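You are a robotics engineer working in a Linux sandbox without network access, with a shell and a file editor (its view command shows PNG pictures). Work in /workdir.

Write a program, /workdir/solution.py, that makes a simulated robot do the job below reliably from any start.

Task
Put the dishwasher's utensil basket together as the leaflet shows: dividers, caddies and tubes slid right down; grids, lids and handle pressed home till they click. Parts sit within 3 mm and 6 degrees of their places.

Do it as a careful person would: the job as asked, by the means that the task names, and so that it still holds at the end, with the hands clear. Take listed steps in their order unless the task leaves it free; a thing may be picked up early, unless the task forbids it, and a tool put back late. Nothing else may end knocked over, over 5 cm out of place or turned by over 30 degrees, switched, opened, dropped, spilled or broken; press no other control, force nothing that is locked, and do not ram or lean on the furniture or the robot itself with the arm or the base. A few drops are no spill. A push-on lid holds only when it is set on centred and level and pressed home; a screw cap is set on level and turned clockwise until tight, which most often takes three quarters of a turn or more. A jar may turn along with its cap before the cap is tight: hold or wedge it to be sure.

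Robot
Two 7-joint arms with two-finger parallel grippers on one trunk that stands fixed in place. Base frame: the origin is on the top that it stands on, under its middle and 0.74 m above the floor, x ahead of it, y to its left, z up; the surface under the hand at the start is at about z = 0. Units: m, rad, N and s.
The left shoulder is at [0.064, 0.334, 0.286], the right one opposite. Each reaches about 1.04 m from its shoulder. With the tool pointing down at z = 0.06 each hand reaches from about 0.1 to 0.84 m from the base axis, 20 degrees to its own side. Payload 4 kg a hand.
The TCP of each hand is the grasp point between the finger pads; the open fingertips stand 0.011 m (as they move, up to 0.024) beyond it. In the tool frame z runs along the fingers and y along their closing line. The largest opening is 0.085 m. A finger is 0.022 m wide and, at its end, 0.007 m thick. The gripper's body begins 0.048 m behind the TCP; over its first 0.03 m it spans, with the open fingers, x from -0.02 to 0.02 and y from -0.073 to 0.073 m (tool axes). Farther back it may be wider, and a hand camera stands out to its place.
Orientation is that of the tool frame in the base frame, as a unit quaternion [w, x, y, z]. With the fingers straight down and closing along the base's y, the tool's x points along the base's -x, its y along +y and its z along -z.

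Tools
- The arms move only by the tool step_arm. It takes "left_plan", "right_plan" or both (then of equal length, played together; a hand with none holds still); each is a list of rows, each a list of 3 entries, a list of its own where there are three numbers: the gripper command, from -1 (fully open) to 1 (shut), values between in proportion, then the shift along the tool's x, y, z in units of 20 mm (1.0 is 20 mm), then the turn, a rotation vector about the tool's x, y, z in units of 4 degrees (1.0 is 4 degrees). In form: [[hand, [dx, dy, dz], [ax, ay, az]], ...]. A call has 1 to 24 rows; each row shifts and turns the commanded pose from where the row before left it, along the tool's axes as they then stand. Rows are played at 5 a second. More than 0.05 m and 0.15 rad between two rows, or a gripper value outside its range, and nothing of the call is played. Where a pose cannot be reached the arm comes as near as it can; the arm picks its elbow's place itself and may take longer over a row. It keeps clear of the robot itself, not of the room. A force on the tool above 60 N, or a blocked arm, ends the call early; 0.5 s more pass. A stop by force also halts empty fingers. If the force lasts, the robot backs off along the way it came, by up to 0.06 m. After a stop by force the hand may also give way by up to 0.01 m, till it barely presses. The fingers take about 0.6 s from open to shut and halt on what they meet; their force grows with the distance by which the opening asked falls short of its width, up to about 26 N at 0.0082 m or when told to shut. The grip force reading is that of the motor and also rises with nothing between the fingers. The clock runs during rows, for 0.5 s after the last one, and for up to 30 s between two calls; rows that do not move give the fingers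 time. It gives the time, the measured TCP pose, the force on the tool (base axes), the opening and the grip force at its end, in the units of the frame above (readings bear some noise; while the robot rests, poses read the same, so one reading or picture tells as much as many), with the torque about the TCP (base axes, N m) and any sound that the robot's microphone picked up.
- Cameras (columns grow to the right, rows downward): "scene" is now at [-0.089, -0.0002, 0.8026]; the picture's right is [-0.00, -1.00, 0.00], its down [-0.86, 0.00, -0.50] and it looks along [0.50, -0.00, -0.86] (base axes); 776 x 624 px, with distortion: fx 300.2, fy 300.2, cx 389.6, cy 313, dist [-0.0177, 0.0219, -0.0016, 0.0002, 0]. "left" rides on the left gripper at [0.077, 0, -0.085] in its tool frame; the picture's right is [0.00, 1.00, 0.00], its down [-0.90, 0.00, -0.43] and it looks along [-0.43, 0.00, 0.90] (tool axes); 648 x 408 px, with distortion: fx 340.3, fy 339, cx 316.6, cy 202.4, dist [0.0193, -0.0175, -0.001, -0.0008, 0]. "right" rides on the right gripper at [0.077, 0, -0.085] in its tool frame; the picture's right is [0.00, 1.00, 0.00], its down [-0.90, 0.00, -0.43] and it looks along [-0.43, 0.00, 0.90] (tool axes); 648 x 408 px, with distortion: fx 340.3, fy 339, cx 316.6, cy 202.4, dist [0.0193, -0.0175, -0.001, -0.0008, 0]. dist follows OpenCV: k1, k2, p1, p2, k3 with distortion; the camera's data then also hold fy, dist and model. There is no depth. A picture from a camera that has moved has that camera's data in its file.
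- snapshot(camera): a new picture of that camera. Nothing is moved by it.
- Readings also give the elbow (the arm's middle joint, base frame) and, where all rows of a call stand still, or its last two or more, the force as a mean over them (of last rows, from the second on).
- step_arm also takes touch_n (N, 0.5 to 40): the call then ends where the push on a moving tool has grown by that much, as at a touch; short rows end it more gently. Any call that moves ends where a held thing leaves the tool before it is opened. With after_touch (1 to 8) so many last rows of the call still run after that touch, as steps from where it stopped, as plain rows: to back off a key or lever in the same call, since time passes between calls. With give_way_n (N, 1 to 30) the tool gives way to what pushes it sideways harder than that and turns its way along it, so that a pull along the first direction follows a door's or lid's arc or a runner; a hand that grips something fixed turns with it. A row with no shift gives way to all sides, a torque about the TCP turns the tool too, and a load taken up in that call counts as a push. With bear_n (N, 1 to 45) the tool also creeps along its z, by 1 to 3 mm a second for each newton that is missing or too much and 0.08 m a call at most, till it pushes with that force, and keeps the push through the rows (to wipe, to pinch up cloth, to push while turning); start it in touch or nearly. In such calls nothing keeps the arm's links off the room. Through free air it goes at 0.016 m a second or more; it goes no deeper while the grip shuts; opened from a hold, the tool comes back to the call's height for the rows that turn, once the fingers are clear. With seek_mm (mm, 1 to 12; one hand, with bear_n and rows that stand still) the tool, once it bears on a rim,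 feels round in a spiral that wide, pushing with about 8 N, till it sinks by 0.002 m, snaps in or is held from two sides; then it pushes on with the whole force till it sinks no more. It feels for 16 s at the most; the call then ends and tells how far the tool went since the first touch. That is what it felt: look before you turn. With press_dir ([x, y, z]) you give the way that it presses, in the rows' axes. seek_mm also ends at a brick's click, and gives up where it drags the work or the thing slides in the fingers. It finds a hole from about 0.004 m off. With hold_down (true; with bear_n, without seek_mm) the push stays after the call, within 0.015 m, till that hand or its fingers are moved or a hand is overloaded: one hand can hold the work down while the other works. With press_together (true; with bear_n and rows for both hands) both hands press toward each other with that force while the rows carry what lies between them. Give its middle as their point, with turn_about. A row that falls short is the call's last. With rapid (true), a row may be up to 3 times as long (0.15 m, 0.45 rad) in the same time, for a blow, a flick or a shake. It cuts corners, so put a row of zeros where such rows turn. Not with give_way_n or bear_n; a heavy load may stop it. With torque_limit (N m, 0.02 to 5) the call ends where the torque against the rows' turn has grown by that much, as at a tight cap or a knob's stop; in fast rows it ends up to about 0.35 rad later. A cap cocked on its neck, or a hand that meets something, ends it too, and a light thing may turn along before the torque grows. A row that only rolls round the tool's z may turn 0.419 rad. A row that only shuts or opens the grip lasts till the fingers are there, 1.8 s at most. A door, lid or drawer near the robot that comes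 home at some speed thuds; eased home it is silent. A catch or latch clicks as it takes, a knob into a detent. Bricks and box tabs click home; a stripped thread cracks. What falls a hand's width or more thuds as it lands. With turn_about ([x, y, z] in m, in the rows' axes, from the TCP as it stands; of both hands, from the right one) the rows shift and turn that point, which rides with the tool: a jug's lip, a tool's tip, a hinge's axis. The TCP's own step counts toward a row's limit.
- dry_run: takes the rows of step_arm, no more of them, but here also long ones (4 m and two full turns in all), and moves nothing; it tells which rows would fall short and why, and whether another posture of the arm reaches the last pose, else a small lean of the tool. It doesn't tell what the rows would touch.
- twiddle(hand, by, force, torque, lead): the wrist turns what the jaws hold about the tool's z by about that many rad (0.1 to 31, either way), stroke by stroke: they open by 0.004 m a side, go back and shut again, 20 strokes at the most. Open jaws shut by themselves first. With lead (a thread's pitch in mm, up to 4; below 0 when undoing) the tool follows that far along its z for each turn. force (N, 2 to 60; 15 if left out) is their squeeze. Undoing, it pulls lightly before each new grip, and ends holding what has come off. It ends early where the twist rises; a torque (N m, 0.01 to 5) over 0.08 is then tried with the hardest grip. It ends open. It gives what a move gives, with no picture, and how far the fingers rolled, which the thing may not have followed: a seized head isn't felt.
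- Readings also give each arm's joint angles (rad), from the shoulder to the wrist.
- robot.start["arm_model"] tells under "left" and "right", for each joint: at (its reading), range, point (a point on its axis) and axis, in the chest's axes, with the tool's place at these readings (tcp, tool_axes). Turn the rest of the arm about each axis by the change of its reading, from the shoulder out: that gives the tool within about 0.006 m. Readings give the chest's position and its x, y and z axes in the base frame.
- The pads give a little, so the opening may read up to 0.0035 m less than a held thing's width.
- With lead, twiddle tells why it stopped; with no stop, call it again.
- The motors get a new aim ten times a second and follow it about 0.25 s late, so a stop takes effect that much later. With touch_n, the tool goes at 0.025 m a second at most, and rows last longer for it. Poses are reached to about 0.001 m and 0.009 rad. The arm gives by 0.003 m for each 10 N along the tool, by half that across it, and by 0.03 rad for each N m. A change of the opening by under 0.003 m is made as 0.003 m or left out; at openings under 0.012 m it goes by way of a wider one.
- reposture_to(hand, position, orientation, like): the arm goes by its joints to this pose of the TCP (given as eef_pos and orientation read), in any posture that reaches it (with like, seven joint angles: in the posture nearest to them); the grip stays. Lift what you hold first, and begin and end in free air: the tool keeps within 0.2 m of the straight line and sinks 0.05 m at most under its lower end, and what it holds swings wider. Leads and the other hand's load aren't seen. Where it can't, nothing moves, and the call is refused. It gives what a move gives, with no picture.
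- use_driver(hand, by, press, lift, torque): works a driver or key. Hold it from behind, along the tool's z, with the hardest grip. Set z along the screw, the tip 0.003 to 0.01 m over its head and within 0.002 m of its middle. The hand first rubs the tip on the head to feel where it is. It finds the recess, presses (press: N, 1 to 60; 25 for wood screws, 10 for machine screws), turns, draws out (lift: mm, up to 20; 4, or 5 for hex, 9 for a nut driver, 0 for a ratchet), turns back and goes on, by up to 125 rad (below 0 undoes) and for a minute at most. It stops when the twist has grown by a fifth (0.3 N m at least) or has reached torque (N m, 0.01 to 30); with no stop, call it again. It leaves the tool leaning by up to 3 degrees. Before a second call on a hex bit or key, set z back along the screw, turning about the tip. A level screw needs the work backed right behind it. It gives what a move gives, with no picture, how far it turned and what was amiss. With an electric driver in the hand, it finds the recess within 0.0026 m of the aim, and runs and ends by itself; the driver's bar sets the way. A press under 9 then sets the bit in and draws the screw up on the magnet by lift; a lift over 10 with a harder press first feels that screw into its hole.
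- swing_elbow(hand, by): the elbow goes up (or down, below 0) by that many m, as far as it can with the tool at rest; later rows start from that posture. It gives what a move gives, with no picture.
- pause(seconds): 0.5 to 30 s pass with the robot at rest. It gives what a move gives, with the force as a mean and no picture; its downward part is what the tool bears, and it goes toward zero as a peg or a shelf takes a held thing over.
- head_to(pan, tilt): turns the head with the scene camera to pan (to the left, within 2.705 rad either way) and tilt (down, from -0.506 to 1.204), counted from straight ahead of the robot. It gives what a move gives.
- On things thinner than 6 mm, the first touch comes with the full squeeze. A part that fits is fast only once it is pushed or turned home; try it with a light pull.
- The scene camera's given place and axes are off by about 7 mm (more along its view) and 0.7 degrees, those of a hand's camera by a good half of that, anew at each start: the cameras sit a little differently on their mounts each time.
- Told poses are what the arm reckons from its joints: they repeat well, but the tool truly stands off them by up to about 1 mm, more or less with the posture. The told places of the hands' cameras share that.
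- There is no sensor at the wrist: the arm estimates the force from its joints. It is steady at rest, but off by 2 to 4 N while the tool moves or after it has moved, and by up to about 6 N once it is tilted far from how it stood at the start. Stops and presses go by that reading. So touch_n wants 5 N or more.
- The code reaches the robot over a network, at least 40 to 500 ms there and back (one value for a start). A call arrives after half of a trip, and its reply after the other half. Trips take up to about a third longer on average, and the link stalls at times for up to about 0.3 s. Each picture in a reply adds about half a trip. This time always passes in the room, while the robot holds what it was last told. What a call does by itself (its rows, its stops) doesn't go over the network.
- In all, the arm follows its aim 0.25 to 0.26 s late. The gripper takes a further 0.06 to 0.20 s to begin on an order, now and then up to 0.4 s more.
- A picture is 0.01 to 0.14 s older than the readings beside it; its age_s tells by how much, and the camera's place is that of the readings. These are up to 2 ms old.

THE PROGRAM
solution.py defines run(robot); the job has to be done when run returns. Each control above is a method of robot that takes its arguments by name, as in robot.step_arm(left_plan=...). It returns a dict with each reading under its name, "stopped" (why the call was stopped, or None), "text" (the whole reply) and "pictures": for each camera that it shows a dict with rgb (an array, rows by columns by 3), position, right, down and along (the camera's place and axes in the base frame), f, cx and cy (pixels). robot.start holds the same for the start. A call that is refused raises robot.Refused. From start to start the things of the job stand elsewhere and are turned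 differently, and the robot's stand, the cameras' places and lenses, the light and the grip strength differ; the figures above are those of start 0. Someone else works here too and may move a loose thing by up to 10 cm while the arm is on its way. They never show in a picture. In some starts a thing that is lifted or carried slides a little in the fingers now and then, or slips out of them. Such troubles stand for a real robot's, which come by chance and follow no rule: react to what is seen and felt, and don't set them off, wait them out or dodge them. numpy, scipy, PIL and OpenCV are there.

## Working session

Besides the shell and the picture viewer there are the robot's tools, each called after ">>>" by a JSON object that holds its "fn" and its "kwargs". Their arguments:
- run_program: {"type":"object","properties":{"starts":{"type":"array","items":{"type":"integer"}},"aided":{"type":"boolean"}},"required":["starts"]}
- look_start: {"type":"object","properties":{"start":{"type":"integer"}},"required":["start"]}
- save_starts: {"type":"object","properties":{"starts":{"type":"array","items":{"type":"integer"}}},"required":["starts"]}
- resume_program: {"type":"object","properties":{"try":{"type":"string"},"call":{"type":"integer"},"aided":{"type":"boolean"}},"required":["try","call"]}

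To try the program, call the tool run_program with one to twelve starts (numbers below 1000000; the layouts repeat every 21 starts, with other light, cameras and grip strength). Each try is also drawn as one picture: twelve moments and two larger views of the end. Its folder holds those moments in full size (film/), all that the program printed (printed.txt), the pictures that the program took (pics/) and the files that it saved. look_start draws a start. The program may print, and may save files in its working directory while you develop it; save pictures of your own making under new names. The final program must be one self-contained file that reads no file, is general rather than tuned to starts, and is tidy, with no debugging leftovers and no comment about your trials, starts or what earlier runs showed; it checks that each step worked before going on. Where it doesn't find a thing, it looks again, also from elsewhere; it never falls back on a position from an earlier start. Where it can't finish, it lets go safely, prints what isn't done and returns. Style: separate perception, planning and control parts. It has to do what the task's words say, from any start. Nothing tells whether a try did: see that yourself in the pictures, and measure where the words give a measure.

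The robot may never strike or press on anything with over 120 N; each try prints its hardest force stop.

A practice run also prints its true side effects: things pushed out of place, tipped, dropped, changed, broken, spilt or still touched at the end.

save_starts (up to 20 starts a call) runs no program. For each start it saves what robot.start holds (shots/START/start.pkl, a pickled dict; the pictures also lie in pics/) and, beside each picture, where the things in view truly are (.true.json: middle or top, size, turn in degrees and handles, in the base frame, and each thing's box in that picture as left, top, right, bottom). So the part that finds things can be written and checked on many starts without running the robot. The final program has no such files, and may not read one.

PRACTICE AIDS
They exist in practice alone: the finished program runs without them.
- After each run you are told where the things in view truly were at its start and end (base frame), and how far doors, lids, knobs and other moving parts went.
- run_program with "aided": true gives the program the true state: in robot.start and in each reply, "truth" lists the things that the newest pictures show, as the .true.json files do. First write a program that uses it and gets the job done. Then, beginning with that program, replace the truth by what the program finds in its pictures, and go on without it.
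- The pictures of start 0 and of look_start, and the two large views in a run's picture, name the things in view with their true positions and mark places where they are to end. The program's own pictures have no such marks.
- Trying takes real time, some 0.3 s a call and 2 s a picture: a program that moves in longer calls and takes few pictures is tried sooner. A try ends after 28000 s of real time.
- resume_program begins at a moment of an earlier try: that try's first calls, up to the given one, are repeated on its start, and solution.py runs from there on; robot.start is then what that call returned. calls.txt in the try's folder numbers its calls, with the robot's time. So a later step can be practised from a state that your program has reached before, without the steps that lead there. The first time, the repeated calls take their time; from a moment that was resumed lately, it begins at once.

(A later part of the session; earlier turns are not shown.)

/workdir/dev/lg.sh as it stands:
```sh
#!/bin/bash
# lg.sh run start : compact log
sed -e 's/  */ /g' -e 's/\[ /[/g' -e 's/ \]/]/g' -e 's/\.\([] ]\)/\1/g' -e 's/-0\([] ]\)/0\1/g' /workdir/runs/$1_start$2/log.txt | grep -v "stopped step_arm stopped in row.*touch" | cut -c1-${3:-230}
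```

>>> {"fn": "run_program", "kwargs": {"starts": [122,128,129,130,131,132], "aided": true}}

```text
start 122: the program ran to its end; ended at 1878 s after 851 calls; force stops 0; side effects: none; picture: runs/044_start122/film.png
truly, at the start (base frame, m): utensil basket middle [0.433, 0.177, 0.05], turned -75.0 degrees; basket divider middle [0.404, 0.518, 0.052], turned -91.0 degrees; side caddy middle [0.29, 0.512, 0.039], turned 118.0 degrees; chopstick tube middle [0.457, -0.158, 0.044], turned 179.0 degrees; basket divider middle [0.404, 0.443, 0.052], turned -91.0 degrees; side caddy middle [0.222, 0.371, 0.039], turned 83.0 degrees; chopstick tube middle [0.456, -0.238, 0.044], turned 179.0 degrees; caddy lid middle [0.361, -0.197, 0.017], turned -91.0 degrees; fork grid middle [0.247, -0.117, 0.017], turned -91.0 degrees; spoon grid middle [0.246, -0.194, 0.017], turned -91.0 degrees; caddy lid middle [0.36, -0.275, 0.017], turned -91.0 degrees; fork grid middle [0.245, -0.272, 0.017], turned -91.0 degrees; spoon grid middle [0.372, -0.119, 0.017], turned -91.0 degrees; basket handle middle [0.403, 0.367, 0.082], turned -91.0 degrees; grid tray middle [0.341, -0.196, 0.006], turned -91.0 degrees; utensil basket leaflet middle [0.631, 0.136, 0.133], turned -89.0 degrees
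truly, at the end (base frame, m): utensil basket middle [0.429, 0.152, 0.05], turned -76.0 degrees; basket divider middle [0.42, 0.204, 0.052], turned -76.0 degrees; side caddy middle [0.465, 0.027, 0.035], turned -76.0 degrees; chopstick tube middle [0.361, 0.189, 0.04], turned -166.0 degrees; basket divider middle [0.445, 0.103, 0.052], turned 104.0 degrees; side caddy middle [0.401, 0.28, 0.035], turned 104.0 degrees; chopstick tube middle [0.386, 0.088, 0.04], turned -166.0 degrees; caddy lid middle [0.466, 0.023, 0.075], turned -76.0 degrees; fork grid middle [0.452, 0.078, 0.105], turned -76.0 degrees; spoon grid middle [0.426, 0.178, 0.105], turned 104.0 degrees; caddy lid middle [0.4, 0.284, 0.075], turned 104.0 degrees; fork grid middle [0.414, 0.229, 0.105], turned -76.0 degrees; spoon grid middle [0.439, 0.128, 0.105], turned 104.0 degrees; basket handle middle [0.433, 0.153, 0.082], turned -76.0 degrees; checked napkin middle [0.13, -0.519, 0.017], its own corners [[0.077, -0.516, 0.025], [0.139, -0.607, 0.003], [0.106, -0.561, 0.032], [0.07, -0.408, 0.003]], 19% lying open; divider tray middle [0.344, 0.443, 0.012], turned -91.0 degrees
The basket is put together.

start 128: the program ran to its end; ended at 5734 s after 1785 calls; force stops 0; side effects: none; picture: runs/044_start128/film.png
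truly, at the start (base frame, m): utensil basket middle [0.416, 0.052, 0.05], turned 66.0 degrees; basket divider middle [0.424, 0.438, 0.052], turned -91.0 degrees; chopstick tube middle [0.456, -0.19, 0.044], turned -180.0 degrees; basket divider middle [0.423, 0.363, 0.052], turned -91.0 degrees; side caddy middle [0.274, 0.31, 0.039], turned -1.0 degrees; chopstick tube middle [0.456, -0.27, 0.044], turned -180.0 degrees; caddy lid middle [0.36, -0.23, 0.017], turned -90.0 degrees; fork grid middle [0.186, -0.162, 0.017], turned 79.0 degrees; spoon grid middle [0.245, -0.23, 0.017], turned -90.0 degrees; caddy lid middle [0.36, -0.308, 0.017], turned -90.0 degrees; fork grid middle [0.245, -0.308, 0.017], turned -90.0 degrees; spoon grid middle [0.37, -0.152, 0.017], turned -90.0 degrees; basket handle middle [0.422, 0.287, 0.082], turned -91.0 degrees; utensil basket leaflet middle [0.64, 0.085, 0.133], turned -90.0 degrees; grid tray middle [0.34, -0.23, 0.006], turned -90.0 degrees; divider tray middle [0.363, 0.364, 0.012], turned -91.0 degrees
truly, at the end (base frame, m): utensil basket middle [0.338, 0.102, 0.05], turned 75.0 degrees; basket divider middle [0.238, 0.686, 0.052], turned -71.0 degrees; side caddy middle [0.37, 0.229, 0.035], turned 72.0 degrees; chopstick tube middle [0.408, 0.137, 0.04], turned -15.0 degrees; basket divider middle [0.262, 0.614, 0.052], turned -71.0 degrees; side caddy middle [0.303, -0.024, 0.035], turned -102.0 degrees; chopstick tube middle [0.381, 0.037, 0.04], turned -15.0 degrees; caddy lid middle [0.36, -0.231, 0.017], turned -90.0 degrees; fork grid middle [0.355, 0.178, 0.105], turned -105.0 degrees; spoon grid middle [0.328, 0.078, 0.105], turned 75.0 degrees; caddy lid middle [0.36, -0.309, 0.017], turned -90.0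 degrees; fork grid middle [0.314, 0.027, 0.105], turned 75.0 degrees; spoon grid middle [0.341, 0.128, 0.105], turned -105.0 degrees; basket handle middle [0.312, 0.353, 0.003], turned -65.0 degrees; divider tray middle [0.205, 0.595, 0.012], turned -71.0 degrees; checked napkin middle [0.13, -0.569, 0.017], its own corners [[0.077, -0.566, 0.025], [0.139, -0.657, 0.003], [0.106, -0.611, 0.032], [0.07, -0.458, 0.003]], 19% lying open
The basket is put together.

start 129: the program ran to its end; ended at 1754 s after 878 calls; force stops 0; side effects: none; picture: runs/044_start129/film.png
truly, at the start (base frame, m): utensil basket middle [0.427, 0.164, 0.05], turned -79.0 degrees; basket divider middle [0.388, 0.52, 0.052], turned -89.0 degrees; chopstick tube middle [0.456, -0.14, 0.044], turned -180.0 degrees; basket divider middle [0.389, 0.445, 0.052], turned -89.0 degrees; side caddy middle [0.224, 0.37, 0.039], turned 143.0 degrees; chopstick tube middle [0.456, -0.22, 0.044], turned -180.0 degrees; caddy lid middle [0.36, -0.18, 0.017], turned -90.0 degrees; fork grid middle [0.245, -0.102, 0.017], turned -90.0 degrees; spoon grid middle [0.245, -0.18, 0.017], turned -90.0 degrees; caddy lid middle [0.36, -0.258, 0.017], turned -90.0 degrees; fork grid middle [0.245, -0.258, 0.017], turned -90.0 degrees; spoon grid middle [0.37, -0.102, 0.017], turned -90.0 degrees; basket handle middle [0.391, 0.369, 0.082], turned -89.0 degrees; grid tray middle [0.34, -0.18, 0.006], turned -90.0 degrees; utensil basket leaflet middle [0.637, 0.152, 0.133], turned -92.0 degrees
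truly, at the end (base frame, m): utensil basket middle [0.424, 0.149, 0.05], turned -80.0 degrees; basket divider middle [0.419, 0.201, 0.052], turned 100.0 degrees; side caddy middle [0.452, 0.021, 0.035], turned -80.0 degrees; chopstick tube middle [0.377, 0.088, 0.04], turned -170.0 degrees; basket divider middle [0.437, 0.099, 0.052], turned 100.0 degrees; side caddy middle [0.404, 0.279, 0.035], turned 100.0 degrees; chopstick tube middle [0.358, 0.19, 0.04], turned -169.0 degrees; caddy lid middle [0.404, 0.282, 0.075], turned 100.0 degrees; fork grid middle [0.442, 0.073, 0.105], turned 100.0 degrees; spoon grid middle [0.432, 0.124, 0.105], turned 100.0 degrees; caddy lid middle [0.452, 0.018, 0.075], turned 100.0 degrees; fork grid middle [0.414, 0.227, 0.105], turned -80.0 degrees; spoon grid middle [0.423, 0.176, 0.105], turned 100.0 degrees; basket handle middle [0.428, 0.15, 0.082], turned 100.0 degrees; checked napkin middle [0.13, -0.519, 0.017], its own corners [[0.077, -0.516, 0.025], [0.139, -0.607, 0.003], [0.106, -0.561, 0.032], [0.07, -0.408, 0.003]], 19% lying open; divider tray middle [0.33, 0.443, 0.012], turned -89.0 degrees
The basket is put together.

start 130: the program ran to its end; ended at 1769 s after 866 calls; force stops 0; side effects: none; picture: runs/044_start130/film.png
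truly, at the start (base frame, m): utensil basket middle [0.428, 0.142, 0.05], turned -89.0 degrees; basket divider middle [0.402, 0.513, 0.052], turned -86.0 degrees; side caddy middle [0.29, 0.507, 0.039], turned 127.0 degrees; chopstick tube middle [0.456, -0.14, 0.044], turned -180.0 degrees; basket divider middle [0.407, 0.438, 0.052], turned -86.0 degrees; side caddy middle [0.325, 0.359, 0.039], turned -80.0 degrees; chopstick tube middle [0.456, -0.22, 0.044], turned -180.0 degrees; caddy lid middle [0.36, -0.18, 0.017], turned -90.0 degrees; fork grid middle [0.177, -0.102, 0.017], turned -74.0 degrees; spoon grid middle [0.245, -0.18, 0.017], turned -90.0 degrees; caddy lid middle [0.36, -0.258, 0.017], turned -90.0 degrees; fork grid middle [0.245, -0.258, 0.017], turned -90.0 degrees; spoon grid middle [0.37, -0.102, 0.017], turned -90.0 degrees; basket handle middle [0.413, 0.362, 0.082], turned -86.0 degrees; utensil basket leaflet middle [0.64, 0.239, 0.133], turned -90.0 degrees; grid tray middle [0.34, -0.18, 0.006], turned -90.0 degrees
truly, at the end (base frame, m): utensil basket middle [0.424, 0.142, 0.05], turned -89.0 degrees; basket divider middle [0.426, 0.194, 0.052], turned 91.0 degrees; side caddy middle [0.429, 0.011, 0.035], turned -89.0 degrees; chopstick tube middle [0.366, 0.194, 0.04], turned -180.0 degrees; basket divider middle [0.428, 0.09, 0.052], turned 91.0 degrees; side caddy middle [0.426, 0.273, 0.035], turned 91.0 degrees; chopstick tube middle [0.367, 0.09, 0.04], turned -179.0 degrees; caddy lid middle [0.429, 0.008, 0.075], turned 91.0 degrees; fork grid middle [0.426, 0.22, 0.105], turned 91.0 degrees; spoon grid middle [0.427, 0.168, 0.105], turned 91.0 degrees; caddy lid middle [0.426, 0.276, 0.075], turned 91.0 degrees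; fork grid middle [0.428, 0.064, 0.105], turned -89.0 degrees; spoon grid middle [0.428, 0.116, 0.105], turned 91.0 degrees; basket handle middle [0.427, 0.142, 0.082], turned 91.0 degrees; checked napkin middle [0.13, -0.519, 0.017], its own corners [[0.077, -0.516, 0.025], [0.139, -0.607, 0.003], [0.106, -0.561, 0.032], [0.07, -0.408, 0.003]], 19% lying open; divider tray middle [0.348, 0.434, 0.012], turned -86.0 degrees
The basket is put together.

start 131: the program ran to its end; ended at 2084 s after 1019 calls; force stops 0; side effects: none; picture: runs/044_start131/film.png
truly, at the start (base frame, m): utensil basket middle [0.436, 0.136, 0.05], turned -82.0 degrees; basket divider middle [0.398, 0.47, 0.052], turned -93.0 degrees; side caddy middle [0.256, 0.45, 0.039], turned 50.0 degrees; chopstick tube middle [0.456, -0.19, 0.044], turned -180.0 degrees; basket divider middle [0.394, 0.395, 0.052], turned -93.0 degrees; side caddy middle [0.247, 0.364, 0.039], turned -85.0 degrees; chopstick tube middle [0.456, -0.27, 0.044], turned -180.0 degrees; caddy lid middle [0.36, -0.23, 0.017], turned -90.0 degrees; fork grid middle [0.143, -0.153, 0.013], turned 164.0 degrees; spoon grid middle [0.245, -0.23, 0.017], turned -90.0 degrees; caddy lid middle [0.36, -0.308, 0.017], turned -90.0 degrees; fork grid middle [0.245, -0.308, 0.017], turned -90.0 degrees; spoon grid middle [0.37, -0.152, 0.017], turned -90.0 degrees; basket handle middle [0.389, 0.319, 0.082], turned -93.0 degrees; utensil basket leaflet middle [0.612, 0.052, 0.133], turned -90.0 degrees; grid tray middle [0.34, -0.23, 0.006], turned -90.0 degrees
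truly, at the end (base frame, m): utensil basket middle [0.419, 0.104, 0.05], turned -81.0 degrees; basket divider middle [0.432, 0.053, 0.052], turned -81.0 degrees; side caddy middle [0.444, -0.024, 0.035], turned -81.0 degrees; chopstick tube middle [0.354, 0.147, 0.04], turned -172.0 degrees; basket divider middle [0.414, 0.156, 0.052], turned -81.0 degrees; side caddy middle [0.403, 0.233, 0.035], turned 99.0 degrees; chopstick tube middle [0.371, 0.044, 0.04], turned -172.0 degrees; caddy lid middle [0.402, 0.237, 0.075], turned 99.0 degrees; fork grid middle [0.41, 0.182, 0.105], turned -81.0 degrees; spoon grid middle [0.419, 0.13, 0.105], turned -81.0 degrees; caddy lid middle [0.444, -0.028, 0.075], turned 99.0 degrees; fork grid middle [0.435, 0.028, 0.105], turned -81.0 degrees; spoon grid middle [0.427, 0.079, 0.105], turned 99.0 degrees; basket handle middle [0.423, 0.105, 0.082], turned -81.0 degrees; checked napkin middle [0.13, -0.569, 0.017], its own corners [[0.077, -0.566, 0.025], [0.139, -0.657, 0.003], [0.106, -0.611, 0.032], [0.07, -0.458, 0.003]], 19% lying open; divider tray middle [0.334, 0.398, 0.012], turned -93.0 degrees
The basket is put together.

start 132: the program ran to its end; ended at 2590 s after 1021 calls; force stops 0; side effects: none; picture: runs/044_start132/film.png
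truly, at the start (base frame, m): utensil basket middle [0.457, 0.126, 0.05], turned -88.0 degrees; basket divider middle [0.417, 0.51, 0.052], turned -95.0 degrees; side caddy middle [0.268, 0.503, 0.039], turned -5.0 degrees; chopstick tube middle [0.456, -0.14, 0.044], turned -180.0 degrees; basket divider middle [0.411, 0.436, 0.052], turned -95.0 degrees; side caddy middle [0.225, 0.387, 0.039], turned 71.0 degrees; chopstick tube middle [0.456, -0.22, 0.044], turned -180.0 degrees; caddy lid middle [0.36, -0.18, 0.017], turned -90.0 degrees; fork grid middle [0.245, -0.102, 0.017], turned -90.0 degrees; spoon grid middle [0.245, -0.18, 0.017], turned -90.0 degrees; caddy lid middle [0.36, -0.258, 0.017], turned -90.0 degrees; fork grid middle [0.245, -0.258, 0.017], turned -90.0 degrees; spoon grid middle [0.37, -0.102, 0.017], turned -90.0 degrees; basket handle middle [0.405, 0.36, 0.082], turned -95.0 degrees; utensil basket leaflet middle [0.64, 0.135, 0.133], turned -90.0 degrees; grid tray middle [0.34, -0.18, 0.006], turned -90.0 degrees
truly, at the end (base frame, m): utensil basket middle [0.454, 0.125, 0.05], turned -89.0 degrees; basket divider middle [0.456, 0.178, 0.052], turned -89.0 degrees; side caddy middle [0.461, -0.005, 0.035], turned -89.0 degrees; chopstick tube middle [0.398, 0.072, 0.04], turned -179.0 degrees; basket divider middle [0.459, 0.074, 0.052], turned -88.0 degrees; side caddy middle [0.454, 0.256, 0.035], turned 91.0 degrees; chopstick tube middle [0.395, 0.176, 0.04], turned -179.0 degrees; caddy lid middle [0.454, 0.26, 0.075], turned -89.0 degrees; fork grid middle [0.459, 0.047, 0.105], turned 92.0 degrees; spoon grid middle [0.456, 0.151, 0.105], turned 92.0 degrees; caddy lid middle [0.461, -0.009, 0.075], turned -89.0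 degrees; fork grid middle [0.455, 0.203, 0.105], turned -88.0 degrees; spoon grid middle [0.458, 0.099, 0.105], turned 92.0 degrees; basket handle middle [0.457, 0.125, 0.082], turned 92.0 degrees; checked napkin middle [0.13, -0.519, 0.017], its own corners [[0.077, -0.516, 0.025], [0.139, -0.607, 0.003], [0.106, -0.561, 0.032], [0.07, -0.408, 0.003]], 19% lying open; divider tray middle [0.352, 0.441, 0.012], turned -95.0 degrees
The basket is put together.
```

```bash
cd /workdir/dev; cp -r src src_v15; ./lg.sh 044 128 420 | awk '$1<520' | uniq | head -70
```

```text
 134.5 c42 p13 mount right 4 [-0.6 -3.1 -1.3 0.1 0 0]
 134.5 c42 p13 route right 2
 171.7 c56 p17 mount left 4 [-4.3 1.1 8.8 -0.1 0.2 0]
 171.7 c56 p17 basket [(np.float64(0.5856768290288084), 220), (np.float64(0.31038654091981294), 308)]
 171.7 c56 p17 world basket(415,51,50|65) leaflet(617,84,133|-0) caddy(273,308,39|-1) caddy(237,580,33|141) tube(455,-191,43|180) tube(456,-271,43|-179) spoon grid(369,-153,19|90) spoon grid(245,-230,18|-90) fork grid(245,-309,18|-90) fork grid(186,-163,17|-101) caddy lid(360,-308,15|90) caddy lid(360,-231,15|-90) handle(421,290,80|-94)
 242.2 c68 p21 follow basket 0.08 [0.3 0.2 -0.1 0 0 0] truth[-1.2, -1.2, -0.1, -0.6] tilt 0
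 242.2 c68 p21 recheck caddy 0.8 [0.1 0.2 0.2 0.1 0 0]
 242.2 c68 p21 recheck tube 0.6 [-0.8 -1.2 -0.4 -0.5 -0.1 1.3]
 242.2 c68 p21 recheck tube 0.6 [-1.3 -1.2 -0.1 -0.6 0.2 -1.1]
 242.2 c68 p21 recheck spoon grid 0.59 [-0.5 -0.4 -0.3 -0.3 0.1 0.2]
 242.2 c68 p21 recheck spoon grid 0.53 [-0.6 0.1 0.1 -1.4 -0.1 -0.2]
 242.2 c68 p21 recheck fork grid 0.8 [-1.1 1 -0.1 -0.1 0 0]
 242.2 c68 p21 recheck fork grid 0.65 [-0.8 -0.3 0 -0.5 -0.3 -0.4]
 242.2 c68 p21 seated? divider 0.01 truth[9.4, -263.5, -0.5, -23.9] tilt 0
 242.2 c68 p21 seated? divider 0.01 truth[-32.5, -358.5, -1.0, -24.0] tilt 0
 242.2 c68 p21 tumbled divider 0.15 0.23 0.26 [0.408 0.235 0.054] 90 13 truth[-14.9, -128.0, 2.2, 0.2] tilt 0
 242.2 c68 p21 tumbled divider 0.13 -0.16 0.15 [0.281 -0.159 0.007] 94 2 truth[-141.8, -521.6, -44.6, 9.5] tilt 0
 242.2 c68 p21 tumbled divider 0.13 -0.1 0.27 [0.264 -0.086 0.071] 106 19 truth[-159.0, -449.4, 18.7, -9.8] tilt 0
 242.2 c68 p21 world basket(415,51,50|65) leaflet(617,84,133|-0) caddy(273,308,39|-1) caddy(237,580,33|141) tube(454,-192,43|-179) tube(454,-272,43|-180) spoon grid(369,-153,18|90) spoon grid(244,-230,18|-90) fork grid(244,-308,18|-90) fork grid(185,-163,17|-102) caddy lid(360,-308,15|90) caddy lid(360,-231,15|-90) handle(421,290,80|-94)
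 342.9 c93 p29 follow basket 0.56 [0.7 0.2 -0.1 0 0 0] truth[-0.8, -1.2, -0.1, -0.5] tilt 0
 342.9 c93 p29 recheck caddy 0.8 [-0.3 0 0 -0.2 0 -0.1]
 342.9 c93 p29 recheck caddy 0.75 [-0.1 0 0 0.1 0 0]
 342.9 c93 p29 recheck tube 0.69 [1.2 1.3 0.2 0.6 0.1 -0.3]
 342.9 c93 p29 recheck tube 0.73 [1.4 1.4 0.2 0.6 -0.1 0.8]
 342.9 c93 p29 recheck spoon grid 0.81 [0.8 -0.4 0.5 0.4 -0.1 -0.3]
 342.9 c93 p29 recheck spoon grid 0.82 [1 -1 0.5 -0.1 0 0.2]
 342.9 c93 p29 recheck fork grid 0.84 [1.3 -1.2 0.5 0.2 0 0.1]
 342.9 c93 p29 recheck fork grid 0.83 [0.7 0.2 0.4 0 0.3 0.5]
 342.9 c93 p29 recheck caddy lid 0.79 [0 -0.7 0.4 -0.1 -0.2 0.1]
 342.9 c93 p29 recheck caddy lid 0.74 [0.1 -0.5 0.4 0 -0.1 0.2]
 342.9 c93 p29 recheck handle 0.43 [0.7 -1.8 -1.1 -0.3 -0.1 1.8]
 342.9 c93 p29 seated? divider 0.11 truth[9.5, -262.8, -0.2, -23.8] tilt 0
 342.9 c93 p29 seated? divider 0.17 truth[-32.4, -358.0, -0.5, -23.8] tilt 0
 342.9 c93 p29 tumbled handle 0.1 0.16 0.32 [0.43 0.334 0.086] 51 33 truth[8.3, 47.2, 3.9, -0.2] tilt 1
 342.9 c93 p29 world basket(415,51,50|65) leaflet(617,84,133|-0) caddy(273,309,39|-1) caddy(237,579,33|141) tube(456,-191,43|-179) tube(456,-271,43|-179) spoon grid(370,-153,19|90) spoon grid(245,-231,18|-90) fork grid(245,-309,19|-90) fork grid(186,-163,18|-101) caddy lid(360,-309,15|90) caddy lid(360,-231,15|-90)
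 342.9 c93 p29 world basket(415,51,50|65) leaflet(617,84,133|-0) caddy(273,309,39|-1) caddy(237,579,33|141) tube(456,-191,43|-179) tube(456,-271,43|-179) spoon grid(370,-153,19|90) spoon grid(245,-231,18|-90) fork grid(245,-309,19|-90) fork grid(186,-163,18|-101) caddy lid(360,-309,15|90) caddy lid(360,-231,15|-90) tray(340,-230,5|90) handle(422,292,79|-91)
 342.9 c93 p29 tip out ('right', array([0.3 , 0.06, 0]), array([-13., -42., 98]))
 393.4 c101 p30 gripped 0.0068 [-0.1 0 0.2 -0.1 0 0]
 396.9 c103 p30 route right 2
 447.6 c133 p38 route right 2
 484.2 c147 p42 recheck caddy 0.82 [0.2 -0.1 0 0.3 0.2 0.3]
 484.2 c147 p42 recheck tube 0.61 [-1.3 -0.3 -0.3 -0.1 0 -0.5]
 484.2 c147 p42 recheck spoon grid 0.64 [-1.1 0.2 -0.6 -0.3 0.1 0.1]
 484.2 c147 p42 recheck spoon grid 0.54 [-1.1 0.9 0 -0.9 0.3 -0.2]
 484.2 c147 p42 recheck fork grid 0.76 [-0.6 -0.2 0.2 0 0 0.3]
 484.2 c147 p42 recheck fork grid 0.7 [-1.1 -0.3 -0.3 -0.2 0 -0.2]
 484.2 c147 p42 recheck caddy lid 0.49 [4.8 10 -0.3 0.4 -0.1 3.9]
 484.2 c147 p42 recheck caddy lid 0.33 [8.9 5.7 -0.4 0.1 0.2 1.2]
 484.2 c147 p42 recheck handle 0.34 [-1.3 -0.5 0.3 -0.9 1.7 2.1]
 484.2 c147 p42 seated? divider 0.0 truth[-117.6, -941.9, 278.6, 40.9] tilt 0
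 484.2 c147 p42 seated? divider 0.0 truth[-160.5, -890.7, 358.3, 40.9] tilt 0
 484.2 c147 p42 tumbled caddy lid 0.44 0.55 0.35 [0.413 0.269 0.021] 34 -4 truth[53.3, 498.6, 4.2, 87.5] tilt 0
 484.2 c147 p42 tumbled caddy lid 0.15 0.54 0.62 [0.377 -0.136 -0.023] 132 -44 truth[17.2, 93.9, -39.8, 87.6] tilt 0
```

```bash
cd /workdir/dev; for s in 122 128 129 130 131 132; do echo == $s; grep -E "TROUBLE|GIVEN|tip out|drag|Traceback|slide|one view" ../runs/044_start$s/log.txt | uniq | cut -c1-120 | head -24; done
```

```text
== 122
 150.0 c56 p17 slide basket left [  0. -25.   0.   0.   0.   0.]
 773.3 c358 p78 TROUBLE the caddy slipped out of the fingers
1246.0 c588 p125 TROUBLE the tube slipped out of the fingers
1385.8 c651 p141 TROUBLE the tube isn't as it was
1548.8 c727 p155 TROUBLE the handle slipped out of the fingers
1668.7 c769 p165 TROUBLE the handle slipped out of the fingers
== 128
 342.9 c93 p29 tip out ('right', array([0.3 , 0.06, 0.  ]), array([-13., -42.,  98.]))
1085.1 c293 p75 tip out ('right', array([0.3 , 0.06, 0.  ]), array([-58., -42.,  98.]))
1788.7 c477 p121 tip out ('right', array([0.3 , 0.06, 0.  ]), array([-58., -42.,  98.]))
2469.9 c661 p164 TROUBLE the divider isn't as it was
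2485.4 c669 p165 TROUBLE the fingers didn't close on the divider
2522.9 c682 p169 GIVEN UP a divider is nowhere to be seen
2685.3 c742 p179 TROUBLE the spoon grid slipped out of the fingers
2858.6 c811 p193 TROUBLE the fork grid slipped out of the fingers
3098.9 c911 p215 TROUBLE the caddy isn't where it was
3206.9 c938 p220 TROUBLE the caddy slipped out of the fingers
3560.2 c1050 p248 TROUBLE the caddy slipped out of the fingers
3791.0 c1137 p265 TROUBLE the tube slipped out of the fingers
3918.9 c1190 p280 TROUBLE the tube isn't home
4122.1 c1253 p298 TROUBLE the tube isn't where it was
4152.1 c1266 p302 slide basket left [-85.   0.   0.   0.   0.   0.]
4402.2 c1342 p320 TROUBLE the tube isn't home
4710.6 c1437 p347 TROUBLE the tube isn't as it was
4852.5 c1500 p362 TROUBLE the tube isn't home
4955.1 c1538 p370 TROUBLE the tube isn't home
5117.4 c1606 p385 TROUBLE the handle slipped out of the fingers
5272.2 c1657 p401 slide basket left [-15.   0.   0.   0.   0.   0.]
5702.9 c1784 p439 GIVEN UP a handle is nowhere to be seen
== 129
 146.8 c56 p17 slide basket left [  0. -10.   0.   0.   0.   0.]
 412.7 c171 p38 TROUBLE the spoon grid slipped out of the fingers
 858.7 c408 p84 TROUBLE the caddy slipped out of the fingers
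1205.2 c591 p125 TROUBLE the caddy lid isn't as it was
1261.1 c620 p130 TROUBLE the caddy lid slipped out of the fingers
== 130
 367.0 c156 p36 TROUBLE the spoon grid slipped out of the fingers
 690.4 c343 p74 TROUBLE the fork grid slipped out of the fingers
 845.1 c435 p91 TROUBLE the caddy slipped out of the fingers
1458.6 c691 p148 one view turns it by 58 0.69 0.8 truth[-1.0, -0.1, 0.0, 0.8] tilt 0
1465.0 c695 p149 TROUBLE the tube isn't as it was
1484.5 c708 p150 TROUBLE the tube slipped out of the fingers
== 131
 132.7 c56 p17 slide basket left [-15. -35.   0.   0.   0.   0.]
 411.0 c204 p49 TROUBLE the spoon grid isn't as it was
 443.3 c221 p50 TROUBLE the spoon grid slipped out of the fingers
 609.7 c308 p68 TROUBLE the fork grid slipped out of the fingers
 781.1 c389 p84 TROUBLE the fork grid slipped out of the fingers
 847.1 c411 p89 TROUBLE the fingers didn't close on the fork grid
 889.2 c436 p95 TROUBLE the fingers didn't close on the fork grid
 948.2 c461 p101 TROUBLE the fingers didn't close on the fork grid
1038.2 c498 p111 TROUBLE the fingers didn't close on the fork grid
1085.8 c520 p116 TROUBLE the fingers didn't close on the fork grid
1137.0 c545 p122 TROUBLE the fingers didn't close on the fork grid
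1372.5 c657 p141 TROUBLE the caddy slipped out of the fingers
1556.9 c732 p156 TROUBLE the caddy slipped out of the fingers
== 132
 230.0 c68 p18 TROUBLE the divider slipped out of the fingers
 263.4 c81 p22 tip out ('right', array([0.27, 0.06, 0.  ]), array([  6., -42.,  98.]))
 488.6 c158 p40 tip out ('right', array([0.27, 0.06, 0.  ]), array([  6., -42.,  98.]))
 717.0 c235 p58 tip out ('right', array([0.27, 0.03, 0.  ]), array([ 66., -42., 105.]))
1416.8 c523 p119 TROUBLE the fork grid slipped out of the fingers
1804.9 c690 p155 TROUBLE the caddy slipped out of the fingers
2090.8 c789 p174 TROUBLE the caddy lid slipped out of the fingers
```

```bash
cd /workdir/dev; ./lg.sh 044 128 200 | head -12; python3 sh.py 044 128 "[2,3,4,5,14,15]" 3
```

```text
 134.5 c42 p13 mount right 4 [-0.6 -3.1 -1.3 0.1 0 0]
 134.5 c42 p13 route right 2
 171.7 c56 p17 mount left 4 [-4.3 1.1 8.8 -0.1 0.2 0]
 171.7 c56 p17 basket [(np.float64(0.5856768290288084), 220), (np.float64(0.31038654091981294), 308)]
 171.7 c56 p17 world basket(415,51,50|65) leaflet(617,84,133|-0) caddy(273,308,39|-1) caddy(237,580,33|141) tube(455,-191,43|180) tube(456,-271,43|-179) spoon grid(369,-153,19|90) spoon grid(245,-230,
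 242.2 c68 p21 follow basket 0.08 [0.3 0.2 -0.1 0 0 0] truth[-1.2, -1.2, -0.1, -0.6] tilt 0
 242.2 c68 p21 recheck caddy 0.8 [0.1 0.2 0.2 0.1 0 0]
 242.2 c68 p21 recheck tube 0.6 [-0.8 -1.2 -0.4 -0.5 -0.1 1.3]
 242.2 c68 p21 recheck tube 0.6 [-1.3 -1.2 -0.1 -0.6 0.2 -1.1]
 242.2 c68 p21 recheck spoon grid 0.59 [-0.5 -0.4 -0.3 -0.3 0.1 0.2]
 242.2 c68 p21 recheck spoon grid 0.53 [-0.6 0.1 0.1 -1.4 -0.1 -0.2]
 242.2 c68 p21 recheck fork grid 0.8 [-1.1 1 -0.1 -0.1 0 0]
```

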